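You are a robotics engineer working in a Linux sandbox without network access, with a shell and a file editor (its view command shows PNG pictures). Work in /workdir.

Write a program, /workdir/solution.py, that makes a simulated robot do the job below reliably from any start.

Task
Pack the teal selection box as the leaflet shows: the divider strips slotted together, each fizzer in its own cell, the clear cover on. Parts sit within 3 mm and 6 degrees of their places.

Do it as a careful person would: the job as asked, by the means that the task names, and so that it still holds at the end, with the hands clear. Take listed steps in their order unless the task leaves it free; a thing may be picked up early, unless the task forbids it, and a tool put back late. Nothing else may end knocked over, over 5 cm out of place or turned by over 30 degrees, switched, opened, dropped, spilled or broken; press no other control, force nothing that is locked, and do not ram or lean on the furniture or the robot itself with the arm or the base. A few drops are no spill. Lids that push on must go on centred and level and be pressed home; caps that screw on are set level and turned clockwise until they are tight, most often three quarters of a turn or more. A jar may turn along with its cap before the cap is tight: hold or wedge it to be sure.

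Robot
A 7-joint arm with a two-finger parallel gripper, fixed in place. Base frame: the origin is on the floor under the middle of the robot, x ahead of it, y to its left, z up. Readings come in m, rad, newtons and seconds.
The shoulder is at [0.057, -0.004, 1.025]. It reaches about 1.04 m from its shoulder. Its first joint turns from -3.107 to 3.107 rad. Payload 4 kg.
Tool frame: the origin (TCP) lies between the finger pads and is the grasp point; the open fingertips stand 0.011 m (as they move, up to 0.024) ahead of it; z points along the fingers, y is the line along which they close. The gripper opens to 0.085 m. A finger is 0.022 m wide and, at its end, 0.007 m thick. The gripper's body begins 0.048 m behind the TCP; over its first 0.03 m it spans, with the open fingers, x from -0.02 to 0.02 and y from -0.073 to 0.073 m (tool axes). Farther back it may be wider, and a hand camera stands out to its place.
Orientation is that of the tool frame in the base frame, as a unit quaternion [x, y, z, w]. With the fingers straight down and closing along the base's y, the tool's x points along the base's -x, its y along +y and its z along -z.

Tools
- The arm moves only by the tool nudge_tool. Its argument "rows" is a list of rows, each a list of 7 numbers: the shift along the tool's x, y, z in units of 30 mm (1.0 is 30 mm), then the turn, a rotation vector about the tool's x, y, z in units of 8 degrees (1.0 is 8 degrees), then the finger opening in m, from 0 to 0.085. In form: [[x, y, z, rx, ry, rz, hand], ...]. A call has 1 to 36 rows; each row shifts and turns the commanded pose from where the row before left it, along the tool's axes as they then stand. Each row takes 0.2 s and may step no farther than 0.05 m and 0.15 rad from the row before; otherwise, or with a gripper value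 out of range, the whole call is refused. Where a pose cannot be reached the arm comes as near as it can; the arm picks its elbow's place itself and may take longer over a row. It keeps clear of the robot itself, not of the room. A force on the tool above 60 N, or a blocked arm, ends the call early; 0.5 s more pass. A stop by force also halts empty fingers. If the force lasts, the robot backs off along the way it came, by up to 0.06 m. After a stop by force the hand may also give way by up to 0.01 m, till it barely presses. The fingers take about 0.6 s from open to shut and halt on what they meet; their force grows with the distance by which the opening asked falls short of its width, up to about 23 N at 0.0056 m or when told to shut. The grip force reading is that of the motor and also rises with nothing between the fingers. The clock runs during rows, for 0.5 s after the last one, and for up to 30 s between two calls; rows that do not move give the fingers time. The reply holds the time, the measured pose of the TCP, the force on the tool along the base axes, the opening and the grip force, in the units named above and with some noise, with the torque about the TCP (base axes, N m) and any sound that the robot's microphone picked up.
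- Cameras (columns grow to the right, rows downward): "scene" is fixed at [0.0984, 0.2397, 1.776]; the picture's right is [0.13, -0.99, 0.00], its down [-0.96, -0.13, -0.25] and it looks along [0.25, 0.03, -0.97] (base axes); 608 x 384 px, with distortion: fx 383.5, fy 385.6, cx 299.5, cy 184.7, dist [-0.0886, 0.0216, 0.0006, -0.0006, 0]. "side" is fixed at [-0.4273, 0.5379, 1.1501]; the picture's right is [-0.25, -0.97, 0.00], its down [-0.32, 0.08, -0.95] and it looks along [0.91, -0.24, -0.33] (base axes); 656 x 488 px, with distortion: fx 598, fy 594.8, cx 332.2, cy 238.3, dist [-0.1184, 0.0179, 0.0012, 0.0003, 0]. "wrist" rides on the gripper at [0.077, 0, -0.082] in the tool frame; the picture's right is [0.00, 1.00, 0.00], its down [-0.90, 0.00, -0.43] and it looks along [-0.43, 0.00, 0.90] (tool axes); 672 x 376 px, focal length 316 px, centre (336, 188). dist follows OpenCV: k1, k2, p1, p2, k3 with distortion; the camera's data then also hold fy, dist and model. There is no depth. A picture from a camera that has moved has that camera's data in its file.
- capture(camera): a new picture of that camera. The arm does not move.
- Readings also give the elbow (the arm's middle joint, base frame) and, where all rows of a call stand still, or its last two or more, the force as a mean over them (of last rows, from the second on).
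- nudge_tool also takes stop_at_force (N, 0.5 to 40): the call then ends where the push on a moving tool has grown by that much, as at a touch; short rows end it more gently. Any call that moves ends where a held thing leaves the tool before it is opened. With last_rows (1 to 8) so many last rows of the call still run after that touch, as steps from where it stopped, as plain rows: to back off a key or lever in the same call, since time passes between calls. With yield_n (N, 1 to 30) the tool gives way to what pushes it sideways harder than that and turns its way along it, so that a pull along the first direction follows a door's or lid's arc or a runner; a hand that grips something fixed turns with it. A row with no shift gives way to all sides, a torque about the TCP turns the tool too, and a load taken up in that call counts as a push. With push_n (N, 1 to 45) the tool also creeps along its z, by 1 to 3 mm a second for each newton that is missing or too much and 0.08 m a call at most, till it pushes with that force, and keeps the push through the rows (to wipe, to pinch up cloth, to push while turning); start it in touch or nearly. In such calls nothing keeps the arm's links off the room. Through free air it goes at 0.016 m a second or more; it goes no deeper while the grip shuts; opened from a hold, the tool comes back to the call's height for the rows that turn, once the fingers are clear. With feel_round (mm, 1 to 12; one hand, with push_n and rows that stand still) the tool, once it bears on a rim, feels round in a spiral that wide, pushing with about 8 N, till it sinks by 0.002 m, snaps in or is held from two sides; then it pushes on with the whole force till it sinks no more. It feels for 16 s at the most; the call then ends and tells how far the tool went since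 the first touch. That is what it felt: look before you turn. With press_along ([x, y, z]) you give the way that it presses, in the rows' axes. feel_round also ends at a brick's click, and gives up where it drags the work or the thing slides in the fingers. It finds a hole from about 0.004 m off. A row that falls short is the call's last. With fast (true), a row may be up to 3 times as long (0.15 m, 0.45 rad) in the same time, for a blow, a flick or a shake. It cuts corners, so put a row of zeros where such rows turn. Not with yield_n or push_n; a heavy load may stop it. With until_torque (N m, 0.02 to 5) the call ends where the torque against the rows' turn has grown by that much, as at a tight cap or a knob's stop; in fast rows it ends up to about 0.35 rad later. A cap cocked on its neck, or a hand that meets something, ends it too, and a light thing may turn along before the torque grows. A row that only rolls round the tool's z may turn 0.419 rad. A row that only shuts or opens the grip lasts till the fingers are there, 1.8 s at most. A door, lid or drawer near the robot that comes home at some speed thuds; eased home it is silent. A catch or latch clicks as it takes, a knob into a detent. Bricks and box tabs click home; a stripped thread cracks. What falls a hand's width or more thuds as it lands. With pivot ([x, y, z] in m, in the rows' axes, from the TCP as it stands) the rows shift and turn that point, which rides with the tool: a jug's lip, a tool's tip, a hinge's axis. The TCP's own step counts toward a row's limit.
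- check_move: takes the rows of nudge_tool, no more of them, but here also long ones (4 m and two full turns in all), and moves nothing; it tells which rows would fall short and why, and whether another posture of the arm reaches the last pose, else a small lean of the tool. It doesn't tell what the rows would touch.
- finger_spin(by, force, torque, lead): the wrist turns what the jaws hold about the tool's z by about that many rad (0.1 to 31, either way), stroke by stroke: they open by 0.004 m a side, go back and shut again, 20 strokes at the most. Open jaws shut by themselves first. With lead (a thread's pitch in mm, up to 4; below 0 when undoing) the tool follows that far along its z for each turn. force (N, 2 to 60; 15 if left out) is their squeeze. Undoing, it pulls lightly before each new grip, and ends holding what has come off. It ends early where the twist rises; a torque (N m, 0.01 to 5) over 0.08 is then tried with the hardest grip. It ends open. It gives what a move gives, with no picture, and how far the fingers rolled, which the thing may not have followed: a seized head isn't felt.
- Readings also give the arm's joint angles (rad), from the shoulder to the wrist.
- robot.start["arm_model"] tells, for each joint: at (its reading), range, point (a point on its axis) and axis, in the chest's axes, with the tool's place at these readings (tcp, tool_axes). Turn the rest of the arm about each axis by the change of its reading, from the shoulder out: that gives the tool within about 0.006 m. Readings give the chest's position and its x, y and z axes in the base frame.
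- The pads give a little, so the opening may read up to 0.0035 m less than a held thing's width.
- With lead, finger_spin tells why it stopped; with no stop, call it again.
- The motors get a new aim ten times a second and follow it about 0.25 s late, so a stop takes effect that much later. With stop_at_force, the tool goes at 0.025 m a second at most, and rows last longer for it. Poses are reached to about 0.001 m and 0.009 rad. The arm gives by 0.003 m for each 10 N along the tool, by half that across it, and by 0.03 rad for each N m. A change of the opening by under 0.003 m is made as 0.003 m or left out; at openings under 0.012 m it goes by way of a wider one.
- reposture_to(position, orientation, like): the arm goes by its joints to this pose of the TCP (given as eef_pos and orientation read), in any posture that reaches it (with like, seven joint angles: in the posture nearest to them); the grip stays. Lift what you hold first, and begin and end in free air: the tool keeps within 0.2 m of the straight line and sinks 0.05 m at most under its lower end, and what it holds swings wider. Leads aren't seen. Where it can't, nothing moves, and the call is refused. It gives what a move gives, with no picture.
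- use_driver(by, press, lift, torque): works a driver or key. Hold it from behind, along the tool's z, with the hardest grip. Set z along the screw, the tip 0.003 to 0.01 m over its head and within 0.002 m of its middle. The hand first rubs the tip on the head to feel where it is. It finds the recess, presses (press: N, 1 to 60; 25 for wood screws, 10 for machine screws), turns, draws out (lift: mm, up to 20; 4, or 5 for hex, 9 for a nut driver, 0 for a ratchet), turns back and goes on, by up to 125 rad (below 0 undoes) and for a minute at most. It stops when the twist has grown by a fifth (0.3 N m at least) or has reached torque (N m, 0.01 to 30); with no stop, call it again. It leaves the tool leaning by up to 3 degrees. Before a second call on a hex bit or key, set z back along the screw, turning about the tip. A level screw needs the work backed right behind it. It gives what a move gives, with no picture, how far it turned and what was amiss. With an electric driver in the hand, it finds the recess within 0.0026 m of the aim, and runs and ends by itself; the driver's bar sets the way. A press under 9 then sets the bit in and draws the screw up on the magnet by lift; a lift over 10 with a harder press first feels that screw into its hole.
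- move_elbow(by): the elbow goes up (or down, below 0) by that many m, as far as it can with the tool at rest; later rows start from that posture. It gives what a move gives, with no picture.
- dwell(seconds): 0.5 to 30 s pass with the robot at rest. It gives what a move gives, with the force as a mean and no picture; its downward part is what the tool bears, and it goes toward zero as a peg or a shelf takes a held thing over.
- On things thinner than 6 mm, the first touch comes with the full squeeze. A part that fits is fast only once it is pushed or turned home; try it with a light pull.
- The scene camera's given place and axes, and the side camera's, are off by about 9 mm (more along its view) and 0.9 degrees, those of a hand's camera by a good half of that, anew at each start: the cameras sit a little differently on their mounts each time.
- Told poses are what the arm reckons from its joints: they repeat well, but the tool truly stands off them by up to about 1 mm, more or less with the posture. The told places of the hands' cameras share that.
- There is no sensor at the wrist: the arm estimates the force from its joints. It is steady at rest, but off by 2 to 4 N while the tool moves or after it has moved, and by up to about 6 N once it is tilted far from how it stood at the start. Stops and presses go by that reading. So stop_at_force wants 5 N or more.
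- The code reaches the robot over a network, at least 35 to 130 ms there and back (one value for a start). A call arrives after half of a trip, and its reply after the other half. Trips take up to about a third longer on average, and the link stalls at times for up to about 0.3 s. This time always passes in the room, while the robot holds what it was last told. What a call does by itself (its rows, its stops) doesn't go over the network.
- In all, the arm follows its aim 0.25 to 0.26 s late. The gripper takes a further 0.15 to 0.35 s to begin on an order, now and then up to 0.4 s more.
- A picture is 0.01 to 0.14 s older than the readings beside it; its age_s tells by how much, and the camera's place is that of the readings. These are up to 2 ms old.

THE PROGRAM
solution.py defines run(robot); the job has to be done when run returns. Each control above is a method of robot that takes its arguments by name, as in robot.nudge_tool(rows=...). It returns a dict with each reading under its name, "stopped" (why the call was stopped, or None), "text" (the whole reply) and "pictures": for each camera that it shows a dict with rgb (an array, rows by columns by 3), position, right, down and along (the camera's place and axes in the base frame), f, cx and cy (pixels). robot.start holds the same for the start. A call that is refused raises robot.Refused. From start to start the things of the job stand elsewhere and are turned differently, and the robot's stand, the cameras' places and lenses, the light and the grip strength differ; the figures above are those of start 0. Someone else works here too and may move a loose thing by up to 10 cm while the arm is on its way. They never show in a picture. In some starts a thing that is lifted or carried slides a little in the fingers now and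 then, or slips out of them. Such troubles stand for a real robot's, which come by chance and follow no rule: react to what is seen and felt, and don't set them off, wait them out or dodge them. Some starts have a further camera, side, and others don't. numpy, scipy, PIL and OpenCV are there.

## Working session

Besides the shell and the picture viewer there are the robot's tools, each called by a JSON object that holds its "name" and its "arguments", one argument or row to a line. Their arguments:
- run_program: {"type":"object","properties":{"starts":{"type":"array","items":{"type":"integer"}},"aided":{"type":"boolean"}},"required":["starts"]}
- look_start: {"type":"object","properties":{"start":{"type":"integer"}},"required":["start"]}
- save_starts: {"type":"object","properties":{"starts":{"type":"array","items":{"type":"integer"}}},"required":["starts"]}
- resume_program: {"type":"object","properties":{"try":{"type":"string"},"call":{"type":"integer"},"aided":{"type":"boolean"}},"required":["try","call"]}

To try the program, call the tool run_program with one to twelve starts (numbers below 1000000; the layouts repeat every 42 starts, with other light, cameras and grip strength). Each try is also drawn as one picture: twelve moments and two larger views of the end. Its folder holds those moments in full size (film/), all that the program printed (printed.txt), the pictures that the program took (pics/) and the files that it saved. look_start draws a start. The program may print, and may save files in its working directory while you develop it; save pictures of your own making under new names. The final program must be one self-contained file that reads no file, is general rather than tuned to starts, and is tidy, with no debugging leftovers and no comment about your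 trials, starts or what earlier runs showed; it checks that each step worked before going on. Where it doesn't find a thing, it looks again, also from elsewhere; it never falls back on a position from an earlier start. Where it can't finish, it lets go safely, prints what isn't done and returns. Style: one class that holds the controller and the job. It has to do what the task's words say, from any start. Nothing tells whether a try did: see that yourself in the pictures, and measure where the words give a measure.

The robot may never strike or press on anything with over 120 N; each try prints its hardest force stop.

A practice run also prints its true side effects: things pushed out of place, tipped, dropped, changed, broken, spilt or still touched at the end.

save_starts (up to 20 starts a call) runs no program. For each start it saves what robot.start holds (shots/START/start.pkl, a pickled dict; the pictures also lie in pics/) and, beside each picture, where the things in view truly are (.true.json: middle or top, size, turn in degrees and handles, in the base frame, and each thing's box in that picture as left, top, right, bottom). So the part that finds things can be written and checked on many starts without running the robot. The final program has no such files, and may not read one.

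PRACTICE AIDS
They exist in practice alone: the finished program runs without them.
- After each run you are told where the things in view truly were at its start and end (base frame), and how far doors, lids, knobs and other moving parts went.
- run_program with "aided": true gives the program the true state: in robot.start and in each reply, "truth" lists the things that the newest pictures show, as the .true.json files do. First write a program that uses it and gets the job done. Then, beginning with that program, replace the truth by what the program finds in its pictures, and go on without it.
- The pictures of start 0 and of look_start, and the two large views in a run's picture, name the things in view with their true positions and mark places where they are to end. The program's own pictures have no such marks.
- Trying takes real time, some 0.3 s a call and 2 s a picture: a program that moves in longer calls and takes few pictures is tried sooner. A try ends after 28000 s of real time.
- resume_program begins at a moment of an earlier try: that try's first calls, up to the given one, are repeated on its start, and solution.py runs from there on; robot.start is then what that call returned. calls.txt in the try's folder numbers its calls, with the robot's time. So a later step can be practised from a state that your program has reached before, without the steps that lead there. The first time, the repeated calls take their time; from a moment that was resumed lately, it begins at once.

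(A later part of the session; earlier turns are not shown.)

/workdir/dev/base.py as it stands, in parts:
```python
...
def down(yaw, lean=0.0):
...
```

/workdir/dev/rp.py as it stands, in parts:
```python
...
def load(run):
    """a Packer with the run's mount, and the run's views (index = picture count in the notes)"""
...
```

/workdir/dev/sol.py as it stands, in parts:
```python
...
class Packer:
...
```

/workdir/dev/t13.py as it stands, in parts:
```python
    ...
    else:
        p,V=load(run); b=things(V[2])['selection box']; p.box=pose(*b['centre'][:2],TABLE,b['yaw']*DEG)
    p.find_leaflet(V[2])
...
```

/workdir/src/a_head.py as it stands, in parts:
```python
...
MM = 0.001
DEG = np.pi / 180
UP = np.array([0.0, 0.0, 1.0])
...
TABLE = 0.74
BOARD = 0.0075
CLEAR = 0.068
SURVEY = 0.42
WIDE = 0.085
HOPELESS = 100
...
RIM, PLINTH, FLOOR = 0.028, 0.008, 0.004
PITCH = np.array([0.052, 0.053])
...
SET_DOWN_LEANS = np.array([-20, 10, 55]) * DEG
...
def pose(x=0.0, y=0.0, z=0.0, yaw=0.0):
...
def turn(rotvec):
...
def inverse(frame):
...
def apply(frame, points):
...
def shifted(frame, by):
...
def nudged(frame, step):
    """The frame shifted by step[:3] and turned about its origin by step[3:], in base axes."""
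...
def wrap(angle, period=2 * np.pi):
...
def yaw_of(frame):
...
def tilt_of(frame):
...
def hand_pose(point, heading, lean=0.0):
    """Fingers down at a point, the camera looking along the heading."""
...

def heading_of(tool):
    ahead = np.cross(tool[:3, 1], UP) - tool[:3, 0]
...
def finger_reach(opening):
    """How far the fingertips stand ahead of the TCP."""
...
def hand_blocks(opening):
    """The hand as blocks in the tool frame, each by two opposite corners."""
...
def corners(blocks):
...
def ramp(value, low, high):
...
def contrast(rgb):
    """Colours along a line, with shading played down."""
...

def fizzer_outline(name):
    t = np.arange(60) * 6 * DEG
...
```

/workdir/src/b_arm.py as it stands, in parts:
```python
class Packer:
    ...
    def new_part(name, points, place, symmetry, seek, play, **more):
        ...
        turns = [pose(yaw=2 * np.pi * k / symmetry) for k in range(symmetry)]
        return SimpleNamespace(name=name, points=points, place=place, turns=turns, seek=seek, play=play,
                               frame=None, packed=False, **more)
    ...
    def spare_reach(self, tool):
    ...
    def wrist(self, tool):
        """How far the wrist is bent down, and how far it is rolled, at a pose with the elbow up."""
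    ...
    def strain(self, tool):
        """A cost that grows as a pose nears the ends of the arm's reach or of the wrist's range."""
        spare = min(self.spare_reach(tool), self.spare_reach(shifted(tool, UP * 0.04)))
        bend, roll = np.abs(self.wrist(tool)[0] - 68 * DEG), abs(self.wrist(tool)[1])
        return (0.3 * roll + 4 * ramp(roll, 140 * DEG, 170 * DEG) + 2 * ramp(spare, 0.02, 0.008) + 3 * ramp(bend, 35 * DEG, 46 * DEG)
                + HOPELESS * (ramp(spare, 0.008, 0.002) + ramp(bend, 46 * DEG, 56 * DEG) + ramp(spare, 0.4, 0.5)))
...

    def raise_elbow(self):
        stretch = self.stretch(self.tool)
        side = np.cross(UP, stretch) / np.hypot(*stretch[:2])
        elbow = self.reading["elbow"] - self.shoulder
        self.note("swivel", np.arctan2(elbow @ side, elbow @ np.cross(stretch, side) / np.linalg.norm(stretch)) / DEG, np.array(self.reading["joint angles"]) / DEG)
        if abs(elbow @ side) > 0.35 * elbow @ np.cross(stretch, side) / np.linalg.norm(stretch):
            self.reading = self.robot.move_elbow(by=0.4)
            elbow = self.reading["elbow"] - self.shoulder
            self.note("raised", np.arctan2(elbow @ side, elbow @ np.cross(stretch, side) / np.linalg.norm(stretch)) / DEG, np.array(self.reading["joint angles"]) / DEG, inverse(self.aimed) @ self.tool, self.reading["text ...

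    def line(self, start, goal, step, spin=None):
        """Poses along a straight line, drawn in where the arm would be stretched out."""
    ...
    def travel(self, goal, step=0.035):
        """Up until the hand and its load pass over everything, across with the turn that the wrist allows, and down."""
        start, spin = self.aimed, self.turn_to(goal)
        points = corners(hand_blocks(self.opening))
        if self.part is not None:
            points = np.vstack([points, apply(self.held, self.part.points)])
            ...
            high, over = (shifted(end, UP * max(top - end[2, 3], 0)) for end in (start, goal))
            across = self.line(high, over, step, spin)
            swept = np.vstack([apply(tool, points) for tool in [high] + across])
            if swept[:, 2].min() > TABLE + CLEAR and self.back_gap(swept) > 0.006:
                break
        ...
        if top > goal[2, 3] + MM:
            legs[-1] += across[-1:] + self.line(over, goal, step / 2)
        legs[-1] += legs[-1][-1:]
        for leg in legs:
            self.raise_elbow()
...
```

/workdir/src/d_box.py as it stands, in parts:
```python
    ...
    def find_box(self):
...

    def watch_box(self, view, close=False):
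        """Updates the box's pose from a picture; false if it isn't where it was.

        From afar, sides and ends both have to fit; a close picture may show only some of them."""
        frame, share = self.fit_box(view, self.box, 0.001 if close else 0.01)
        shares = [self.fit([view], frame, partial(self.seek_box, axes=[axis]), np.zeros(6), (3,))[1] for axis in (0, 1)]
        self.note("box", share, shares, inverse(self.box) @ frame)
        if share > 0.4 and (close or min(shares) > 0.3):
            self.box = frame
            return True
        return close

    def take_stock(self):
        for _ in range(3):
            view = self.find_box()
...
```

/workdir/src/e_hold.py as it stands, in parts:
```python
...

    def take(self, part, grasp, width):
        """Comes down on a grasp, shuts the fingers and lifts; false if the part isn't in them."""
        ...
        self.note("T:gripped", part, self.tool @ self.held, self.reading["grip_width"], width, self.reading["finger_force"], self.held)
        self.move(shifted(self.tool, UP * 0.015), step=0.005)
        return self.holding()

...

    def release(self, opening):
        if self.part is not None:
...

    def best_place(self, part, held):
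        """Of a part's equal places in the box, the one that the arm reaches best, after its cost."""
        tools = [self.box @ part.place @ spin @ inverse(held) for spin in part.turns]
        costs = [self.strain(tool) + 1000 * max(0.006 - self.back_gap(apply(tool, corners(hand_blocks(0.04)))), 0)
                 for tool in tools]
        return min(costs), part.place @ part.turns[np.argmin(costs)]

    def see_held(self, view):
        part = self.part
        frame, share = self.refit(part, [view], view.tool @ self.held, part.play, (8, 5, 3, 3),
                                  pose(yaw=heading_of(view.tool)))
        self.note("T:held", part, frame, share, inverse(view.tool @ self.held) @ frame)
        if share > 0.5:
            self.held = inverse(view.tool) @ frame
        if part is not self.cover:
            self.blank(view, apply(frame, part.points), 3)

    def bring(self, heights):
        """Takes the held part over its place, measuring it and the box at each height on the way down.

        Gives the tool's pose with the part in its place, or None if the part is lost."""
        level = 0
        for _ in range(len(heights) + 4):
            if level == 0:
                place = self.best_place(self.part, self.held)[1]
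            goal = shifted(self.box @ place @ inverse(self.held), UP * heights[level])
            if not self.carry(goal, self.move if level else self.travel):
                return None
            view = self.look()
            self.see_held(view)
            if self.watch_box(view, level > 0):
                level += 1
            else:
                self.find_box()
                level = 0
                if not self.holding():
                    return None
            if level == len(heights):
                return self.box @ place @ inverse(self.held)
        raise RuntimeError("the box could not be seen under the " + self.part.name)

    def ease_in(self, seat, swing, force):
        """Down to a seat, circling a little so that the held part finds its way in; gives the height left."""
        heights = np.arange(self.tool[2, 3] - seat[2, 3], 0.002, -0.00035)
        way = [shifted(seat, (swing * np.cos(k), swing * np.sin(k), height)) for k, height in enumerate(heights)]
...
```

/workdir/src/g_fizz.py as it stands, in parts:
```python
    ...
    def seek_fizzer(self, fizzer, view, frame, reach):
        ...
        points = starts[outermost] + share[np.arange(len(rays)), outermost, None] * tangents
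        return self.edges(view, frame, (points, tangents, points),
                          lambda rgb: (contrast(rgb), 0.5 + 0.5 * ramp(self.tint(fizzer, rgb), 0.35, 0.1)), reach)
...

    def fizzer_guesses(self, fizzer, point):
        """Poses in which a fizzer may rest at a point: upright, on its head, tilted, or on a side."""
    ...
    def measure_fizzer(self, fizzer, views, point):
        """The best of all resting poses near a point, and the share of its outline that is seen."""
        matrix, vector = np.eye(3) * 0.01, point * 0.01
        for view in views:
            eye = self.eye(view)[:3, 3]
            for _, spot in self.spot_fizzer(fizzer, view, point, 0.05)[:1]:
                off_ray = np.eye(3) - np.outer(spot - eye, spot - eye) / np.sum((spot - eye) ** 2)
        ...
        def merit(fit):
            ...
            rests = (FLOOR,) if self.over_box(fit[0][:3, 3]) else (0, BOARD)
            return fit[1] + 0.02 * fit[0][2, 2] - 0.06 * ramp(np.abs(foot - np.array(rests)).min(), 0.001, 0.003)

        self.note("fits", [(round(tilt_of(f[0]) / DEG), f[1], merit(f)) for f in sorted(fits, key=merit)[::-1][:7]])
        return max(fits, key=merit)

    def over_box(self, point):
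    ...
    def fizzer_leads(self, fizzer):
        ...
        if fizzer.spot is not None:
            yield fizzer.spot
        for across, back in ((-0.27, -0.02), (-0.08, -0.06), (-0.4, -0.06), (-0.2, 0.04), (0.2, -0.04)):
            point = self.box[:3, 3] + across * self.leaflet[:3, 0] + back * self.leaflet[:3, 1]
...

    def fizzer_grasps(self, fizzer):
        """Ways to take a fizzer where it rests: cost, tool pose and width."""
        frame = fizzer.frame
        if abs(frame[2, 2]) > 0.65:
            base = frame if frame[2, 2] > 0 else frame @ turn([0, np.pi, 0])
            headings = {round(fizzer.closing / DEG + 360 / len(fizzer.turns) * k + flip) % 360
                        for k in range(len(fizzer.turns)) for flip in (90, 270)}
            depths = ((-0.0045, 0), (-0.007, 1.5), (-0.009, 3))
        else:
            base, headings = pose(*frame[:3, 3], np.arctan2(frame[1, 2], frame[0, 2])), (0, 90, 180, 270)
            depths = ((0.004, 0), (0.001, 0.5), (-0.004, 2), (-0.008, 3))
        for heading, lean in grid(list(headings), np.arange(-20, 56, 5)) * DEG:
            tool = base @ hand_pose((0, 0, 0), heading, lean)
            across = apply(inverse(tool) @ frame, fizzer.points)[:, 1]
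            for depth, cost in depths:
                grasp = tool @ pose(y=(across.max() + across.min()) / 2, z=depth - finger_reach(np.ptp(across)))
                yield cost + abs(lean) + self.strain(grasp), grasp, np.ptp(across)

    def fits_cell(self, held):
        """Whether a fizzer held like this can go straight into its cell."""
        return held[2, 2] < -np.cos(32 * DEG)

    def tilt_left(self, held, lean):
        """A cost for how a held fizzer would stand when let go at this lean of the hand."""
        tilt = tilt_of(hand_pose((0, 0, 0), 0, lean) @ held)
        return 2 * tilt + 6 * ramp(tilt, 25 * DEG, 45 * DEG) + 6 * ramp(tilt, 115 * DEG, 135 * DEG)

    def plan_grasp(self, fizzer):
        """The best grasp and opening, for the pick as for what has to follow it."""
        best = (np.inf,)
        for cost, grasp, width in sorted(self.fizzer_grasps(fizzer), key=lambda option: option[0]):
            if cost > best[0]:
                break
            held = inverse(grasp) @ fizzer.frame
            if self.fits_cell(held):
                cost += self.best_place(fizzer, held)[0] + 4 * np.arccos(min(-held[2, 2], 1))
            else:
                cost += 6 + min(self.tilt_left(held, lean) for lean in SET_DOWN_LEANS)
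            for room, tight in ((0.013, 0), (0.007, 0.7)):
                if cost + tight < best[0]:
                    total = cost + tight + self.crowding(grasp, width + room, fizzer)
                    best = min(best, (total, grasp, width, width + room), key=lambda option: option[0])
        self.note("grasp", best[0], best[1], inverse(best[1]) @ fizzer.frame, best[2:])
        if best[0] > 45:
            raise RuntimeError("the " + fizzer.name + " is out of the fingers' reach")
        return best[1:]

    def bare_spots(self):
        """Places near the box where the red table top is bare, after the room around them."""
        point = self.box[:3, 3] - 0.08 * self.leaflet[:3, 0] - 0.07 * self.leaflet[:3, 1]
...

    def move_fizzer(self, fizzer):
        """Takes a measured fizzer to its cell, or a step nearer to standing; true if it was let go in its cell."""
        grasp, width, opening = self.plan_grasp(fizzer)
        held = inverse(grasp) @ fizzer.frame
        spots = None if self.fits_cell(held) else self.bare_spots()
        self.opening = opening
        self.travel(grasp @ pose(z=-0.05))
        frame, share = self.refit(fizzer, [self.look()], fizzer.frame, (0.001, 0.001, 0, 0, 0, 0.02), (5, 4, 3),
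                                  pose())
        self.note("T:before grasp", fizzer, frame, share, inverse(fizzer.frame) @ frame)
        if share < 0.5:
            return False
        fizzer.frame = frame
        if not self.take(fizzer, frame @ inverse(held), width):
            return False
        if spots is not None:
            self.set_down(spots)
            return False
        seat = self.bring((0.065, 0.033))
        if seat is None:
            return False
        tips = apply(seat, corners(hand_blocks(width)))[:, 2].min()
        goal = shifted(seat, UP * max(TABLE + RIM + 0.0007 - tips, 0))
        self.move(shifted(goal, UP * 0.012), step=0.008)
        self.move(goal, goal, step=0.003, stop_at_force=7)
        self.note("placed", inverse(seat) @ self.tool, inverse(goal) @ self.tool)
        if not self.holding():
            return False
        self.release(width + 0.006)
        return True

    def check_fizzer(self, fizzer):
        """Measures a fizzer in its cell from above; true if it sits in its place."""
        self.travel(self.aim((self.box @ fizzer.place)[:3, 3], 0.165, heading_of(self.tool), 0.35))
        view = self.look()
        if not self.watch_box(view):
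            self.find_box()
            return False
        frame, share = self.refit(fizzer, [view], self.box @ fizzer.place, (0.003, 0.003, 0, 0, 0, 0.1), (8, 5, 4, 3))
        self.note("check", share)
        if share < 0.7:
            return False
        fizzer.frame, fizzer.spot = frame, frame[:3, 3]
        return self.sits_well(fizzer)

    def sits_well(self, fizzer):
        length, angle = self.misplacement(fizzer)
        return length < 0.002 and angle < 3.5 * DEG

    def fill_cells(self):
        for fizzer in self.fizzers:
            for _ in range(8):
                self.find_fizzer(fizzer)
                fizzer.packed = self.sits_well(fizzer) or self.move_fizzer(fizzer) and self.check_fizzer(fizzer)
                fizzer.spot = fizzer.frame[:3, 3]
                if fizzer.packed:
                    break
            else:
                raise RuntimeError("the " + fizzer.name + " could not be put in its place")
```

```bash
cd /workdir && python3 - <<'E'
def sub(fn,pairs):
    s=open(fn).read()
    for p in pairs:
        if len(p)==2:
            assert s.count(p[0])==1,(fn,p[0],s.count(p[0])); s=s.replace(*p)
        else:
            a=s.index(p[0]); b=len(s) if p[1] is None else s.index(p[1],a); s=s[:a]+p[2]+s[b:]
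    open(fn,'w').write(s)
open('dev/ed.py','w').write('''def sub(fn,pairs):
    fn='/workdir/src/'+fn; s=open(fn).read()
    for p in pairs:
        if len(p)==2:
            assert s.count(p[0])==1,(fn,p[0],s.count(p[0])); s=s.replace(*p)
        else:
            a=s.index(p[0]); b=len(s) if p[1] is None else s.index(p[1],a); s=s[:a]+p[2]+s[b:]
    open(fn,'w').write(s)
''')
sub('src/a_head.py',[
("CLEAR = 0.068\n","CLEAR, CLEAR_OF_FIZZERS = 0.068, 0.048\n"),
("def heading_of(tool):","""def righted(tool, most):
    \"\"\"The tool's pose with no more than this lean.\"\"\"
    axis, lean = np.cross(UP, tool[:3, 2]), np.arccos(np.clip(-tool[2, 2], -1, 1))
    return tool if lean <= most else nudged(tool, np.r_[0, 0, 0, axis / np.sin(lean) * (lean - most)])


def heading_of(tool):"""),
("def fizzer_outline(name):","""def enclosure(rgb):
    \"\"\"For each cell of a plan view, the share of directions in which an edge lies 6 to 13 cells away.\"\"\"
    slopes, light = np.stack(np.gradient(rgb, axis=(0, 1)), -1), cv2.blur(rgb.mean(2), (9, 9)) + 20
    offsets, total = np.moveaxis(np.mgrid[-13:14, -13:14], 0, -1), 0
    for angle in np.arange(12) * 30 * DEG:
        out, across = pose(yaw=angle)[:2, :2]
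        spoke = (offsets @ out > 6) & (np.abs(offsets @ across) < 0.7)
        edge = ramp(np.linalg.norm(slopes @ out, axis=2) / light, 0.06, 0.16)
        total = total + cv2.dilate(edge, spoke.astype(np.uint8), borderValue=0) / 12
    return cv2.GaussianBlur(total, (0, 0), 1)


def fizzer_outline(name):"""),
])
sub('src/b_arm.py',[
("        spare = min(self.spare_reach(tool), self.spare_reach(shifted(tool, UP * 0.04)))\n        bend, roll = np.abs(self.wrist(tool)[0] - 68 * DEG), abs(self.wrist(tool)[1])\n",
 "        spare = min(map(self.spare_reach, (tool, tool @ pose(z=-0.05), shifted(tool, UP * 0.04))))\n        bend, roll = np.abs(np.subtract(self.wrist(tool), (68 * DEG, 0)))\n"),
("    def raise_elbow","    def line",'''    def raise_elbow(self):
        """Brings the elbow back up if it has swung to a side."""
        stretch, elbow = self.stretch(self.tool), self.reading["elbow"] - self.shoulder
        side = np.cross(UP, stretch) / np.hypot(*stretch[:2])
        if abs(elbow @ side) > max(0.35 * elbow @ np.cross(stretch, side) / np.linalg.norm(stretch), 0.04):
            self.reading = self.robot.move_elbow(by=0.4)

'''),
("        start, spin = self.aimed, self.turn_to(goal)\n","        start, spin = self.aimed, self.turn_to(goal)\n        clear = CLEAR_OF_FIZZERS if self.part in self.fizzers else CLEAR\n"),
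("            across = self.line(high, over, step, spin)\n","""            ends = [righted(end, 25 * DEG) if abs(spin) > 20 * DEG else end for end in (high, over)]
            across = self.line(high, ends[0], step)[:-1] + self.line(*ends, step, spin) + self.line(ends[1], over, step)
"""),
("TABLE + CLEAR and","TABLE + clear and"),
("        legs[-1] += legs[-1][-1:]\n","            legs[-1] += legs[-1][-1:]\n"),
("across[-1:] + self.line(over, goal, step / 2)","self.line(over, goal, step / 2)"),
("        return SimpleNamespace(name=name,","        return SimpleNamespace(name=name,"),
])
sub('src/d_box.py',[
("    def watch_box","    def take_stock",'''    def watch_box(self, view, close=False):
        """Updates the box's pose from a picture; false if it isn't where it was.

        From afar, sides and ends both have to fit; a close picture may show only some of them."""
        for doubt, enough in [(0.001, 0)] if close else [(0.001, 0.7), (0.01, 0.4)]:
            frame, share = self.fit_box(view, self.box, doubt)
            shares = [self.fit([view], frame, partial(self.seek_box, axes=[axis]), np.zeros(6), (3,))[1] for axis in (0, 1)]
            self.note("box", share, shares, inverse(self.box) @ frame)
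            if share > 0.4 and min(shares) >= enough:
                self.box = frame
                return True
        return close

'''),
])
sub('src/e_hold.py',[
("    def take(self, part, grasp, width):","    def take(self, part, grasp, width, lift=0.015):"),
("self.move(shifted(self.tool, UP * 0.015), step=0.005)\n        return self.holding()","self.move(shifted(self.aimed, UP * lift), step=0.005)\n        return self.holding()"),
("    def release","    def best_place",'''    def release(self, *openings):
        if self.part is not None:
            self.part.frame, self.part = self.tool @ self.held, None
        for opening in openings:
            self.grip(opening)
        self.move(self.aimed @ pose(z=-0.035), step=0.01)

'''),
("    def best_place","    def ease_in",'''    def best_place(self, part, held):
        """Of a part's equal places in the box, the one that the arm reaches best, after its cost."""
        places = [part.place @ spin for spin in part.turns]
        costs = [self.strain(tool) + 1000 * max(0.006 - self.back_gap(apply(tool, corners(hand_blocks(0.04)))), 0)
                 + 0.35 * abs(wrap(yaw_of(self.box @ place) - yaw_of(part.frame)))
                 for place in places for tool in [self.box @ place @ inverse(held)]]
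        return min(costs), places[np.argmin(costs)]

    def see_held(self, view):
        """Measures the part in the fingers. A fizzer is mostly hidden, so only a clear slide counts."""
        part, expected = self.part, view.tool @ self.held
        frame, share = self.refit(part, [view], expected, part.play, (8, 5, 3, 3), pose(yaw=heading_of(view.tool)))
        slide = inverse(expected) @ frame
        self.note("T:held", part, frame, share, slide)
        if share > 0.5 and (part not in self.fizzers or np.linalg.norm(slide[:3, 3]) > 0.0025 or tilt_of(slide) > 9 * DEG):
            self.held = inverse(view.tool) @ frame
        if part is not self.cover:
            self.blank(view, apply(frame, part.points), 3)

    def bring(self, heights):
        """Takes the held part over its place, measuring it and the box at each height on the way down.

        Gives the tool's pose with the part in its place, or None if the part is lost."""
        level, place = 0, self.best_place(self.part, self.held)[1]
        for _ in range(len(heights) + 6):
            goal = shifted(self.box @ place @ inverse(self.held), UP * heights[level])
            if not self.carry(goal, self.move if level else self.travel):
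                return None
            view = self.look()
            self.see_held(view)
            if not self.watch_box(view, level > 0):
                self.find_box()
                if not self.holding():
                    return None
                level, place = 0, self.best_place(self.part, self.held)[1]
                continue
            seat = self.box @ place @ inverse(self.held)
            level += np.linalg.norm(seat[:2, 3] - goal[:2, 3]) < 0.004
            if level == len(heights):
                return seat
        raise RuntimeError("the box could not be seen under the " + self.part.name)

'''),
("heights = np.arange(self.tool[2, 3] - seat[2, 3]","heights = np.arange(self.aimed[2, 3] - seat[2, 3]"),
])
sub('src/g_fizz.py',[
("        return self.edges(view, frame, (points, tangents, points),","    def fizzer_guesses",'''        *found, visible = self.edges(view, frame, (points, tangents, points),
                                     lambda rgb: (contrast(rgb), 0.5 + 0.5 * ramp(self.tint(fizzer, rgb), 0.35, 0.1)), reach)
        if self.over_box(frame[:3, 3]):
            inside = inverse(self.box) @ frame
            points, eye = apply(inside, points), apply(inverse(self.box), self.eye(view)[:3, 3])
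            at_rim = points + (eye - points) * (RIM - MM - points[:, 2:]) / (eye[2] - points[:, 2:])
            cell = (np.floor(inside[:2, 3] / PITCH) + 0.5) * PITCH
            visible &= (points[:, 2] > RIM) | np.all(np.abs(at_rim[:, :2] - cell) < PITCH / 2 - 0.002, axis=1)
        return *found, visible

    def spot_fizzer(self, fizzer, view, middle, half):
        """Places where a patch of a fizzer's colour and size stands out, best first, after their scores.

        The sheen of the table has the square's colour, so the square also has to show an edge all round."""
        rgb, free, places = self.plan_view(view, middle, half, 0.024, 0.002)
        rgb = cv2.GaussianBlur(rgb, (0, 0), 0.8)
        like = ramp(self.tint(fizzer, rgb), 0.13, 0.05) * free
        radius = np.hypot(*np.mgrid[-17:18, -17:18]) * 0.002
        disc, ring = (part / part.sum() for part in (radius < 0.016, (radius > 0.026) & (radius < 0.034)))
        if fizzer.shape == "square":
            score = cv2.filter2D(like, -1, disc - 0.3 * ring) * enclosure(rgb) ** 3
        else:
            score = cv2.filter2D(like, -1, disc - 1.5 * ring)
        peaks = (score == cv2.dilate(score, np.ones((17, 17)))) & (score > 0.25)
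        spots = sorted(zip(score[peaks], places[peaks]), key=lambda spot: -spot[0])
        return [(value, place) for value, place in spots if self.back_gap(place[None] - UP * 0.02) > 0.004]

'''),
("        matrix, vector = np.eye(3) * 0.01, point * 0.01\n","        matrix = np.diag([0.01, 0.01, 0.1])\n        vector = matrix @ point\n"),
("self.spot_fizzer(fizzer, view, point, 0.05)[:1]:","[spot for spot in self.spot_fizzer(fizzer, view, point, 0.06) if np.linalg.norm(spot[1] - point) < 0.03][:1]:"),
("0.02 * fit[0][2, 2]","0.03 * fit[0][2, 2]"),
("        return max(fits, key=merit)\n","""        frame, share = max(fits, key=merit)
        if tilt_of(frame) < 6 * DEG:
            return self.refit(fizzer, views, pose(*frame[:3, 3], yaw_of(frame)), (0.002, 0.002, 0.001, 0, 0, 0.05), (4, 3))
        return frame, share
"""),
("            yield fizzer.spot\n","            yield np.r_[fizzer.spot[:2], TABLE + 0.024]\n"),
("    def fizzer_grasps","    def fits_cell",'''    def fizzer_grasps(self, fizzer):
        """Ways to take a fizzer where it rests: cost, tool pose, width, and whether it keeps its turn in the grip."""
        frame, rings = fizzer.frame, fizzer.points.reshape(4, -1, 3)
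        surface = np.vstack([*np.linspace(rings[0], rings[1], 12), *rings[2:], rings[0] * (0.4, 0.4, 1), rings[3] * (0.4, 0.4, 1)])
        if abs(frame[2, 2]) > 0.65:
            base = frame if frame[2, 2] > 0 else frame @ turn([0, np.pi, 0])
            headings = {round(fizzer.closing / DEG + 360 / len(fizzer.turns) * k + flip) % 360
                        for k in range(len(fizzer.turns)) for flip in (90, 270)}
            stands = [(base, heading, True) for heading in headings]
            stands += [(pose(*frame[:3, 3]), heading, False) for heading in range(0, 360, 30)]
            depths = ((-0.0045, 0), (-0.007, 1.5), (-0.009, 3))
        else:
            stands = [(pose(*frame[:3, 3], np.arctan2(frame[1, 2], frame[0, 2])), heading, False) for heading in (0, 90, 180, 270)]
            depths = ((0.004, 0), (0.001, 0.5), (-0.004, 2), (-0.008, 3), (-0.01, 4))
        for base, heading, snug in stands:
            for lean in np.arange(-20, 56, 5) * DEG:
                tool = base @ hand_pose((0, 0, 0), heading * DEG, lean)
                x, y, z = apply(inverse(tool) @ frame, surface).T
                for depth, cost in depths:
                    grasp = tool @ pose(y=(y.max() + y.min()) / 2, z=depth - finger_reach(np.ptp(y)))
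                    on_pads = np.r_[0, y[(np.abs(x) < 0.011) & (z < depth - MM)]]
                    yield (cost + abs(lean) + self.strain(grasp) + 12 * ramp(np.ptp(y) - np.ptp(on_pads), MM, 0.004),
                           grasp, np.ptp(y), snug and frame[2, 2] > 0)

'''),
("    def fits_cell","    def tilt_left",""),
("    def plan_grasp","    def bare_spots",'''    def plan_grasp(self, fizzer):
        """The best grasp, for the pick as for what has to follow: pose, width, opening, and whether it suits the cell."""
        best = (np.inf,)
        for cost, grasp, width, snug in sorted(self.fizzer_grasps(fizzer), key=lambda option: option[0]):
            if cost > best[0]:
                break
            held = inverse(grasp) @ fizzer.frame
            direct = snug and held[2, 2] < -np.cos(32 * DEG)
            if direct:
                cost += self.best_place(fizzer, held)[0] + 4 * np.arccos(min(-held[2, 2], 1))
            else:
                cost += 8 + min(self.tilt_left(held, lean) for lean in SET_DOWN_LEANS)
            for room, tight in ((0.013, 0), (0.007, 0.7)):
                if cost + tight < best[0]:
                    total = cost + tight + self.crowding(grasp, width + room, fizzer)
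                    best = min(best, (total, grasp, width, width + room, direct), key=lambda option: option[0])
        self.note("grasp", best[0], best[1], inverse(best[1]) @ fizzer.frame, best[2:])
        if best[0] > HOPELESS / 2:
            raise RuntimeError("the " + fizzer.name + " is out of the fingers' reach")
        return best[1:]

'''),
("    def move_fizzer","    def check_fizzer",'''    def move_fizzer(self, fizzer):
        """Takes a measured fizzer to its place, or a step nearer to standing free."""
        grasp, width, opening, direct = self.plan_grasp(fizzer)
        held = inverse(grasp) @ fizzer.frame
        sliding = direct and self.in_cell(fizzer)
        spots = None if direct else self.bare_spots()
        self.opening = opening
        self.travel(grasp @ pose(z=-0.05))
        frame, share = self.refit(fizzer, [self.look()], fizzer.frame, (0.001, 0.001, 0, 0, 0, 0.02), (5, 4, 3), pose())
        self.note("T:before grasp", fizzer, frame, share, inverse(fizzer.frame) @ frame)
        if share < 0.5:
            return
        fizzer.frame = frame
        if not self.take(fizzer, frame @ inverse(held), width, MM if sliding else 0.015):
            return
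        if not direct:
            return self.set_down(spots)
        seat = self.box @ self.best_place(fizzer, self.held)[1] @ inverse(self.held) if sliding else self.bring([0.047])
        if seat is None:
            return
        tips = apply(seat, corners(hand_blocks(width)))[:, 2].min()
        goal = shifted(seat, UP * max(TABLE + RIM + 0.0007 - tips, 0))
        self.move(shifted(goal, UP * (MM if sliding else 0.03)), shifted(goal, UP * (MM if sliding else 0.028)), step=0.008)
        self.move(goal, goal, step=0.004, stop_at_force=7)
        self.note("placed", inverse(seat) @ self.tool, inverse(goal) @ self.tool)
        if self.holding():
            self.release(width + 0.002, width + 0.007)

    def in_cell(self, fizzer):
        """Whether a fizzer is taken to stand in its own cell."""
        return (fizzer.frame is not None and tilt_of(fizzer.frame) < 6 * DEG
                and np.all(np.abs(apply(inverse(self.box @ fizzer.place), fizzer.frame[:3, 3])) < (0.012, 0.012, 0.008)))

'''),
("    def check_fizzer",None,'''    def check_fizzer(self, fizzer):
        """Measures a fizzer in its cell from above; false if it doesn't stand there."""
        self.opening = WIDE
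        for _ in range(2):
            self.travel(self.aim((self.box @ fizzer.place)[:3, 3], 0.165, heading_of(self.tool), 0.35))
            view = self.look()
            if self.watch_box(view):
                frame, share = self.refit(fizzer, [view], self.box @ fizzer.place, (0.003, 0.003, 0, 0, 0, 0.1), (8, 5, 4, 3))
                self.note("check", share)
                fizzer.frame, fizzer.spot = frame, frame[:3, 3]
                return share > 0.75
            self.find_box()
        return False

    def fill_cells(self):
        for fizzer in self.fizzers:
            for _ in range(9):
                if not (self.in_cell(fizzer) and self.check_fizzer(fizzer)):
                    self.find_fizzer(fizzer)
                length, angle = self.misplacement(fizzer)
                fizzer.packed = length < 0.0021 and angle < 4.3 * DEG
                if fizzer.packed:
                    break
                self.move_fizzer(fizzer)
                fizzer.spot = fizzer.frame[:3, 3]
            else:
                raise RuntimeError("the " + fizzer.name + " could not be put in its place")
'''),
])
E
dev/build.sh; cat dev/t6.py | head -40
```

```text
from rp import *
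def setwhite(p,V):
    l=p.leaflet; p.find_leaflet(V[2]); p.leaflet=l
if __name__=='__main__':
  ims=[]
  for r in (sys.argv[1:] or RUNS):
    p,V,G=data(r); setwhite(p,V); print(r)
    for z in p.fizzers:
        if z.shape not in G: continue
        W=[V[i] for i in G[z.shape]]; tr=things(W[1]).get(z.shape); c=np.array(tr['centre'])
        sp=p.spot_fizzer(z,V[G['survey'][0]],(p.box[:3,3]-.25*p.leaflet[:3,0]),.36)
        sp2=[p.spot_fizzer(z,v,c,.1) for v in W]
        print(' ',z.name,tr['tilt'],'survey',['%.2f@%.0f'%(s,np.linalg.norm(x[:2]-c[:2])/MM) for s,x in sp[:4]],'near',[['%.2f@%.0f'%(s,np.linalg.norm(x[:2]-c[:2])/MM) for s,x in q[:2]] for q in sp2])
        pts=[q[0][1] for q in sp2 if q]
        if not pts: continue
        t0=time.time(); fr,sh=p.measure_fizzer(z,W,np.mean(pts,0)-UP*.004)
        print('        share %.2f'%sh,(fr[:3,3]-c)/MM,'tilt %.1f'%(tilt_of(fr)/DEG),'yaw err %.1f'%(wrap(yaw_of(fr)-tr['yaw']*DEG,2*np.pi/len(z.turns))/DEG),'%.1fs'%(time.time()-t0))
        if tr['tilt']>0 or sh<.8:
          for v in W:
            x=p.project(v,fr[:3,3]).astype(int); ims.append(show(v,(x[0]-56,x[1]-56,x[0]+56,x[1]+56),1.5,[(p.project(v,apply(fr,p.seek_fizzer(z,v,fr,3)[0])),(255,255,0)),(p.project(v,apply(fr,z.points[180::3])),(0,255,0))],1.3)[:166,:166])
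  save(ims,8)
```

```bash
cd /workdir/dev; cat > t14.py <<'E'
from rp import *
import json
# plan grasps for all layouts from the truth (upright and tilted ones get their true tilt about a random axis)
rng=np.random.default_rng(1)
sol._note=lambda *a:None; Packer.note=lambda *a:None
for s in [int(a) for a in sys.argv[1:]]:
    st=pickle.load(open('/workdir/shots/%d/start.pkl'%s,'rb')); p=Packer(NS(start=st))
    T={}
    for f in glob.glob('/workdir/shots/%d/pics/*.true.json'%s):
        t=json.load(open(f))
        for x in (t['things'] if isinstance(t,dict) else t): T[x['name'].replace(' fizzer','')]=x
    b=T['selection box']; p.box=pose(*b['centre'][:2],TABLE,b['yaw']*DEG)
    l=T['leaflet']; p.leaflet=pose(*l['centre'][:2],TABLE,l['yaw']*DEG)@pose(y=-.095)
    for z in p.fizzers:
        if z.shape in T: z.spot=np.array(T[z.shape]['centre'])
    out=[]
    for z in p.fizzers:
        if z.shape not in T: continue
        t=T[z.shape]; a=rng.uniform(0,6.28)
        z.frame=pose(*t['centre'])@turn(np.array([np.cos(a),np.sin(a),0])*t['tilt']*DEG)@pose(yaw=t['yaw']*DEG)
        if t['tilt']>80: z.frame=pose(*t['centre'],a)@turn([np.pi/2,0,0])@pose(yaw=np.pi/2)
        t0=time.time()
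        try:
            g,w,o,d=p.plan_grasp(z); h=inverse(g)@z.frame
            out.append('%s%s:%s z%.0f l%.0f'%(z.shape[:3],'(%d)'%t['tilt'] if t['tilt'] else '','D' if d else 'IND',(finger_reach(w)-h[2,3])*1e3,np.arccos(-g[2,2])/DEG))
        except RuntimeError as e: out.append(z.shape+' FAIL')
        z.spot=(p.box@z.place)[:3,3]
    print(s,' | '.join(out),'%.1fs'%(time.time()-t0))
E
python3 t14.py $(seq 0 41)
```

```text
Traceback (most recent call last):
  File "/workdir/dev/t14.py", line 13, in <module>
    l=T['leaflet']; p.leaflet=pose(*l['centre'][:2],TABLE,l['yaw']*DEG)@pose(y=-.095)
      ~^^^^^^^^^^^
KeyError: 'leaflet'
```

```bash
cd /workdir/dev; cat truth.py | head -30; ls ../shots/0 ../shots/0/pics; python3 -c "
import json,glob
for f in glob.glob('/workdir/shots/0/**/*.true.json',recursive=True):
    t=json.load(open(f)); print(f,[x['name'] for x in (t['things'] if isinstance(t,dict) else t)])"
```

```text
import json,glob,pickle
def truth(s):
    T={}
    for c in ('scene','side','wrist'):
        try: d=json.load(open(f'/workdir/shots/{s}/pics/000_{c}.true.json'))
        except FileNotFoundError: continue
        for t in d['things']:
            T.setdefault((t['name'],tuple(t['centre'])),t)
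    return list(T.values())
if __name__=='__main__':
    for s in list(range(45))+[84]:
        T=truth(s); d=pickle.load(open(f'/workdir/shots/{s}/start.pkl','rb'))
        o=f'{s:2d} '
        for n in ('selection box','selection box cover','strip and cover board','leaflet','fizzer board'):
            for t in T:
                if t['name']==n: o+=f"{n[-5:]} {t['centre']} {t['yaw']:.0f}/{t['tilt']} | "
        print(o, 'tilt:',[(t['name'][:3],t['tilt']) for t in T if 'fizzer' in t['name'] and t['tilt']>0])
../shots/0:
pics
start.pkl

../shots/0/pics:
000_scene.json
000_scene.png
000_scene.true.json
000_side.json
000_side.png
000_side.true.json
000_wrist.json
000_wrist.png
000_wrist.true.json
/workdir/shots/0/pics/000_wrist.true.json ['selection box', 'long divider strip', 'selection box cover', 'short divider strip', 'short divider strip', 'short divider strip', 'heart fizzer', 'star fizzer', 'egg fizzer', 'round fizzer', 'clover fizzer', 'flower fizzer', 'square fizzer', 'hexagon fizzer', 'strip and cover board']
/workdir/shots/0/pics/000_side.true.json ['selection box', 'long divider strip', 'selection box cover', 'short divider strip', 'short divider strip', 'short divider strip', 'heart fizzer', 'star fizzer', 'egg fizzer', 'round fizzer', 'clover fizzer', 'flower fizzer', 'square fizzer', 'hexagon fizzer', 'strip and cover board']
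/workdir/shots/0/pics/000_scene.true.json ['selection box', 'long divider strip', 'selection box cover', 'short divider strip', 'short divider strip', 'short divider strip', 'heart fizzer', 'star fizzer', 'egg fizzer', 'round fizzer', 'clover fizzer', 'flower fizzer', 'square fizzer', 'hexagon fizzer', 'strip and cover board']
```

```bash
cd /workdir/dev; sed -i "s/l=T\['leaflet'\]; p.leaflet=.*/p.leaflet=pose(*b['centre'][:2],TABLE,T['long divider strip']['yaw']*DEG)@pose(y=.1)/" t14.py; python3 t14.py $(seq 0 41)
```

```text
0 hea:D z-4 l0 | sta:D z-5 l0 | egg(90):IND z4 l10 | rou:D z-4 l0 | clo:D z-4 l0 | flo:D z-5 l0 | squ(22):D z-5 l22 | hex:D z-4 l0 0.2s
1 hea(22):IND z-5 l20 | sta:D z-5 l0 | egg:D z-4 l10 | rou:D z-4 l0 | clo:D z-4 l0 | flo:D z-5 l0 | squ:D z-4 l10 | hex:D z-4 l0 0.2s
2 hea(19):D z-7 l20 | sta:D z-5 l0 | egg:D z-4 l0 | rou:D z-5 l5 | clo(21):D z-5 l21 | flo:D z-5 l0 | squ:D z-4 l0 | hex:D z-4 l0 0.2s
3 hea:D z-4 l0 | sta:D z-5 l0 | egg:D z-4 l0 | rou:D z-4 l0 | clo(19):D z-5 l19 | flo:D z-5 l0 | squ(20):D z-4 l17 | hex(17):D z-5 l17 0.2s
4 hea:D z-4 l0 | sta:D z-5 l0 | egg:D z-4 l0 | rou:D z-4 l0 | clo:D z-4 l0 | flo(23):D z-5 l21 | squ:D z-4 l0 | hex:D z-4 l0 0.2s
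5 hea(17):D z-5 l17 | sta(16):D z-5 l16 | egg:D z-4 l0 | rou:D z-4 l0 | clo:D z-4 l0 | flo:D z-5 l0 | squ:D z-4 l0 | hex:D z-4 l0 0.2s
6 hea:D z-4 l0 | sta(16):D z-5 l16 | egg:D z-4 l0 | rou:D z-4 l0 | clo:D z-4 l0 | flo:D z-5 l0 | squ:D z-4 l0 | hex:D z-4 l0 0.2s
7 hea:D z-4 l0 | sta:D z-5 l0 | egg(15):D z-4 l3 | rou(16):D z-5 l11 | clo:D z-4 l0 | flo(19):D z-5 l23 | squ:D z-4 l0 | hex:D z-4 l0 0.2s
8 hea:D z-4 l0 | sta:D z-5 l5 | egg(90):IND z4 l20 | rou:D z-4 l5 | clo:D z-4 l0 | flo:D z-5 l0 | squ:D z-5 l5 | hex:D z-4 l0 0.2s
9 hea:D z-4 l0 | sta:D z-5 l0 | egg(90):IND z4 l10 | rou:D z-4 l0 | clo:D z-4 l0 | flo(17):D z-5 l12 | squ:D z-4 l0 | hex:D z-4 l0 0.2s
10 hea:D z-4 l15 | sta(17):D z-5 l18 | egg:D z-4 l0 | rou:D z-5 l5 | clo:D z-4 l5 | flo:D z-5 l0 | squ(21):D z-5 l17 | hex(17):D z-5 l17 0.2s
11 hea(15):D z-5 l3 | sta:D z-5 l0 | egg(17):D z-4 l17 | rou:D z-4 l0 | clo:D z-4 l0 | flo:D z-5 l0 | squ:D z-4 l0 | hex:D z-4 l0 0.2s
12 hea:D z-4 l0 | sta:D z-5 l15 | egg(19):D z-5 l11 | rou(17):D z-4 l20 | clo:D z-5 l5 | flo:D z-5 l0 | squ(15):D z-5 l12 | hex:D z-4 l0 0.2s
13 hea:D z-4 l0 | sta:D z-5 l10 | egg:D z-4 l0 | rou:D z-4 l0 | clo:D z-4 l0 | flo:D z-5 l0 | squ(20):D z-4 l20 | hex(19):D z-4 l19 0.2s
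14 hea:D z-4 l0 | sta:D z-5 l0 | egg:D z-4 l0 | rou(19):D z-4 l19 | clo:D z-4 l0 | flo:D z-5 l0 | squ:D z-4 l0 | hex:D z-4 l0 0.2s
15 hea:D z-4 l0 | sta:D z-5 l0 | egg(18):D z-4 l18 | rou:D z-4 l0 | clo:D z-4 l0 | flo:D z-5 l0 | squ:D z-4 l0 | hex:D z-4 l0 0.2s
16 hea:D z-4 l0 | sta:D z-5 l0 | egg:D z-4 l0 | rou:D z-4 l0 | clo:D z-4 l0 | flo:D z-5 l5 | squ:D z-4 l0 | hex:D z-4 l0 0.2s
17 hea:D z-4 l0 | sta:D z-5 l0 | egg(12):D z-4 l12 | rou:D z-5 l10 | clo:D z-4 l0 | flo(17):D z-4 l17 | squ(19):D z-4 l14 | hex:D z-4 l0 0.2s
18 hea:D z-4 l0 | sta:D z-5 l0 | egg:D z-4 l0 | rou:D z-4 l0 | clo:D z-5 l5 | flo:D z-5 l0 | squ:D z-5 l15 | hex:D z-4 l0 0.2s
19 hea(19):D z-5 l19 | sta:D z-5 l0 | egg(11):D z-4 l5 | rou:D z-4 l0 | clo:D z-4 l0 | flo:D z-5 l0 | squ:D z-4 l0 | hex:D z-4 l0 0.2s
20 hea(18):D z-4 l12 | sta(14):D z-4 l12 | egg(90):IND z4 l20 | rou:D z-4 l0 | clo:D z-4 l0 | flo:D z-5 l0 | squ(18):D z-4 l12 | hex:D z-4 l0 0.2s
21 hea:D z-4 l0 | sta:D z-5 l0 | egg(14):D z-5 l13 | rou(16):D z-4 l16 | clo:D z-4 l0 | flo:D z-5 l0 | squ(19):IND z-4 l10 | hex:D z-4 l0 0.2s
22 hea:D z-4 l0 | sta:D z-5 l0 | egg:D z-4 l0 | rou:D z-4 l0 | clo:D z-4 l0 | flo(15):D z-5 l15 | squ(90):IND z4 l15 | hex:D z-4 l0 0.2s
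23 hea(20):D z-4 l20 | sta:D z-5 l0 | egg(16):D z-5 l21 | rou:D z-4 l5 | clo(16):D z-4 l16 | flo(15):D z-5 l15 | squ:D z-4 l0 | hex(15):D z-4 l15 0.2s
24 hea:D z-4 l0 | sta:D z-5 l0 | egg(20):D z-5 l19 | rou:D z-4 l0 | clo(20):D z-5 l11 | flo(18):D z-4 l18 | squ:D z-4 l0 | hex:D z-4 l0 0.2s
25 hea(17):D z-4 l17 | sta:D z-5 l0 | egg:D z-4 l0 | rou:D z-5 l5 | clo:D z-4 l0 | flo:D z-5 l0 | squ(90):IND z1 l30 | hex:D z-4 l0 0.2s
26 hea:D z-4 l0 | sta:D z-5 l5 | egg(19):D z-5 l19 | rou(16):D z-4 l21 | clo:D z-4 l5 | flo:D z-5 l5 | squ(21):D z-4 l23 | hex:D z-4 l0 0.2s
27 hea:D z-4 l0 | sta(15):D z-5 l15 | egg:D z-4 l0 | rou:D z-4 l0 | clo:D z-4 l0 | flo:D z-5 l0 | squ:D z-5 l5 | hex:D z-4 l0 0.2s
28 hea:D z-4 l0 | sta:D z-5 l0 | egg:D z-4 l0 | rou:D z-4 l0 | clo(16):D z-4 l16 | flo:D z-5 l0 | squ:D z-4 l0 | hex(14):D z-4 l1 0.2s
29 hea:D z-4 l0 | sta(16):D z-4 l16 | egg(21):IND z-5 l0 | rou:D z-4 l0 | clo:D z-4 l0 | flo(19):D z-4 l14 | squ(18):D z-5 l18 | hex:D z-4 l0 0.2s
30 hea:D z-4 l0 | sta(19):D z-5 l4 | egg(18):D z-4 l13 | rou(23):D z-4 l22 | clo:D z-4 l0 | flo:D z-5 l0 | squ:D z-4 l0 | hex(16):D z-4 l14 0.2s
31 hea:D z-4 l0 | sta:D z-5 l0 | egg:D z-4 l0 | rou:D z-4 l0 | clo:D z-4 l0 | flo(14):D z-4 l14 | squ(19):D z-5 l20 | hex:D z-4 l0 0.2s
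32 hea(22):IND z-4 l5 | sta:D z-5 l0 | egg(15):D z-4 l15 | rou(16):D z-5 l1 | clo:D z-4 l0 | flo:D z-5 l0 | squ:D z-4 l0 | hex:D z-4 l0 0.2s
33 hea:D z-4 l0 | sta:D z-5 l0 | egg:D z-4 l0 | rou:D z-4 l0 | clo:D z-4 l0 | flo:D z-5 l0 | squ(19):D z-4 l19 | hex:D z-4 l0 0.2s
34 hea:D z-4 l0 | sta:D z-5 l0 | egg(21):IND z-4 l10 | rou:D z-4 l0 | clo:D z-4 l0 | flo(18):D z-5 l18 | squ:D z-4 l0 | hex:D z-4 l0 0.2s
35 hea:D z-4 l0 | sta:D z-5 l0 | egg:D z-4 l0 | rou(17):D z-5 l5 | clo:D z-4 l0 | flo(16):D z-5 l15 | squ:D z-4 l0 | hex:D z-4 l0 0.2s
36 hea:D z-4 l0 | sta:D z-5 l0 | egg:D z-4 l0 | rou(15):D z-4 l15 | clo:D z-4 l0 | flo:D z-5 l0 | squ(20):D z-5 l20 | hex:D z-4 l0 0.2s
37 hea:D z-4 l0 | sta:D z-5 l0 | egg(15):D z-5 l15 | rou:D z-4 l0 | clo:D z-4 l0 | flo(17):D z-4 l6 | squ:D z-4 l0 | hex(15):D z-4 l15 0.2s
38 hea:D z-4 l0 | sta:D z-5 l0 | egg:D z-4 l0 | rou(16):D z-4 l7 | clo:D z-4 l0 | flo:D z-5 l0 | squ(16):D z-4 l6 | hex(19):D z-4 l19 0.2s
39 hea:D z-4 l0 | sta:D z-5 l0 | egg(21):D z-4 l21 | rou:D z-4 l0 | clo:D z-4 l0 | flo(17):D z-5 l17 | squ:D z-4 l0 | hex:D z-4 l0 0.2s
40 hea:D z-4 l0 | sta:D z-5 l0 | egg:D z-4 l0 | rou(16):D z-5 l12 | clo(24):D z-5 l18 | flo:D z-5 l0 | squ:D z-4 l0 | hex:D z-4 l0 0.2s
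41 hea:D z-4 l0 | sta:D z-5 l0 | egg:D z-4 l0 | rou(16):D z-4 l16 | clo:D z-4 l0 | flo:D z-5 l0 | squ:D z-4 l0 | hex:D z-4 l0 0.2s
```

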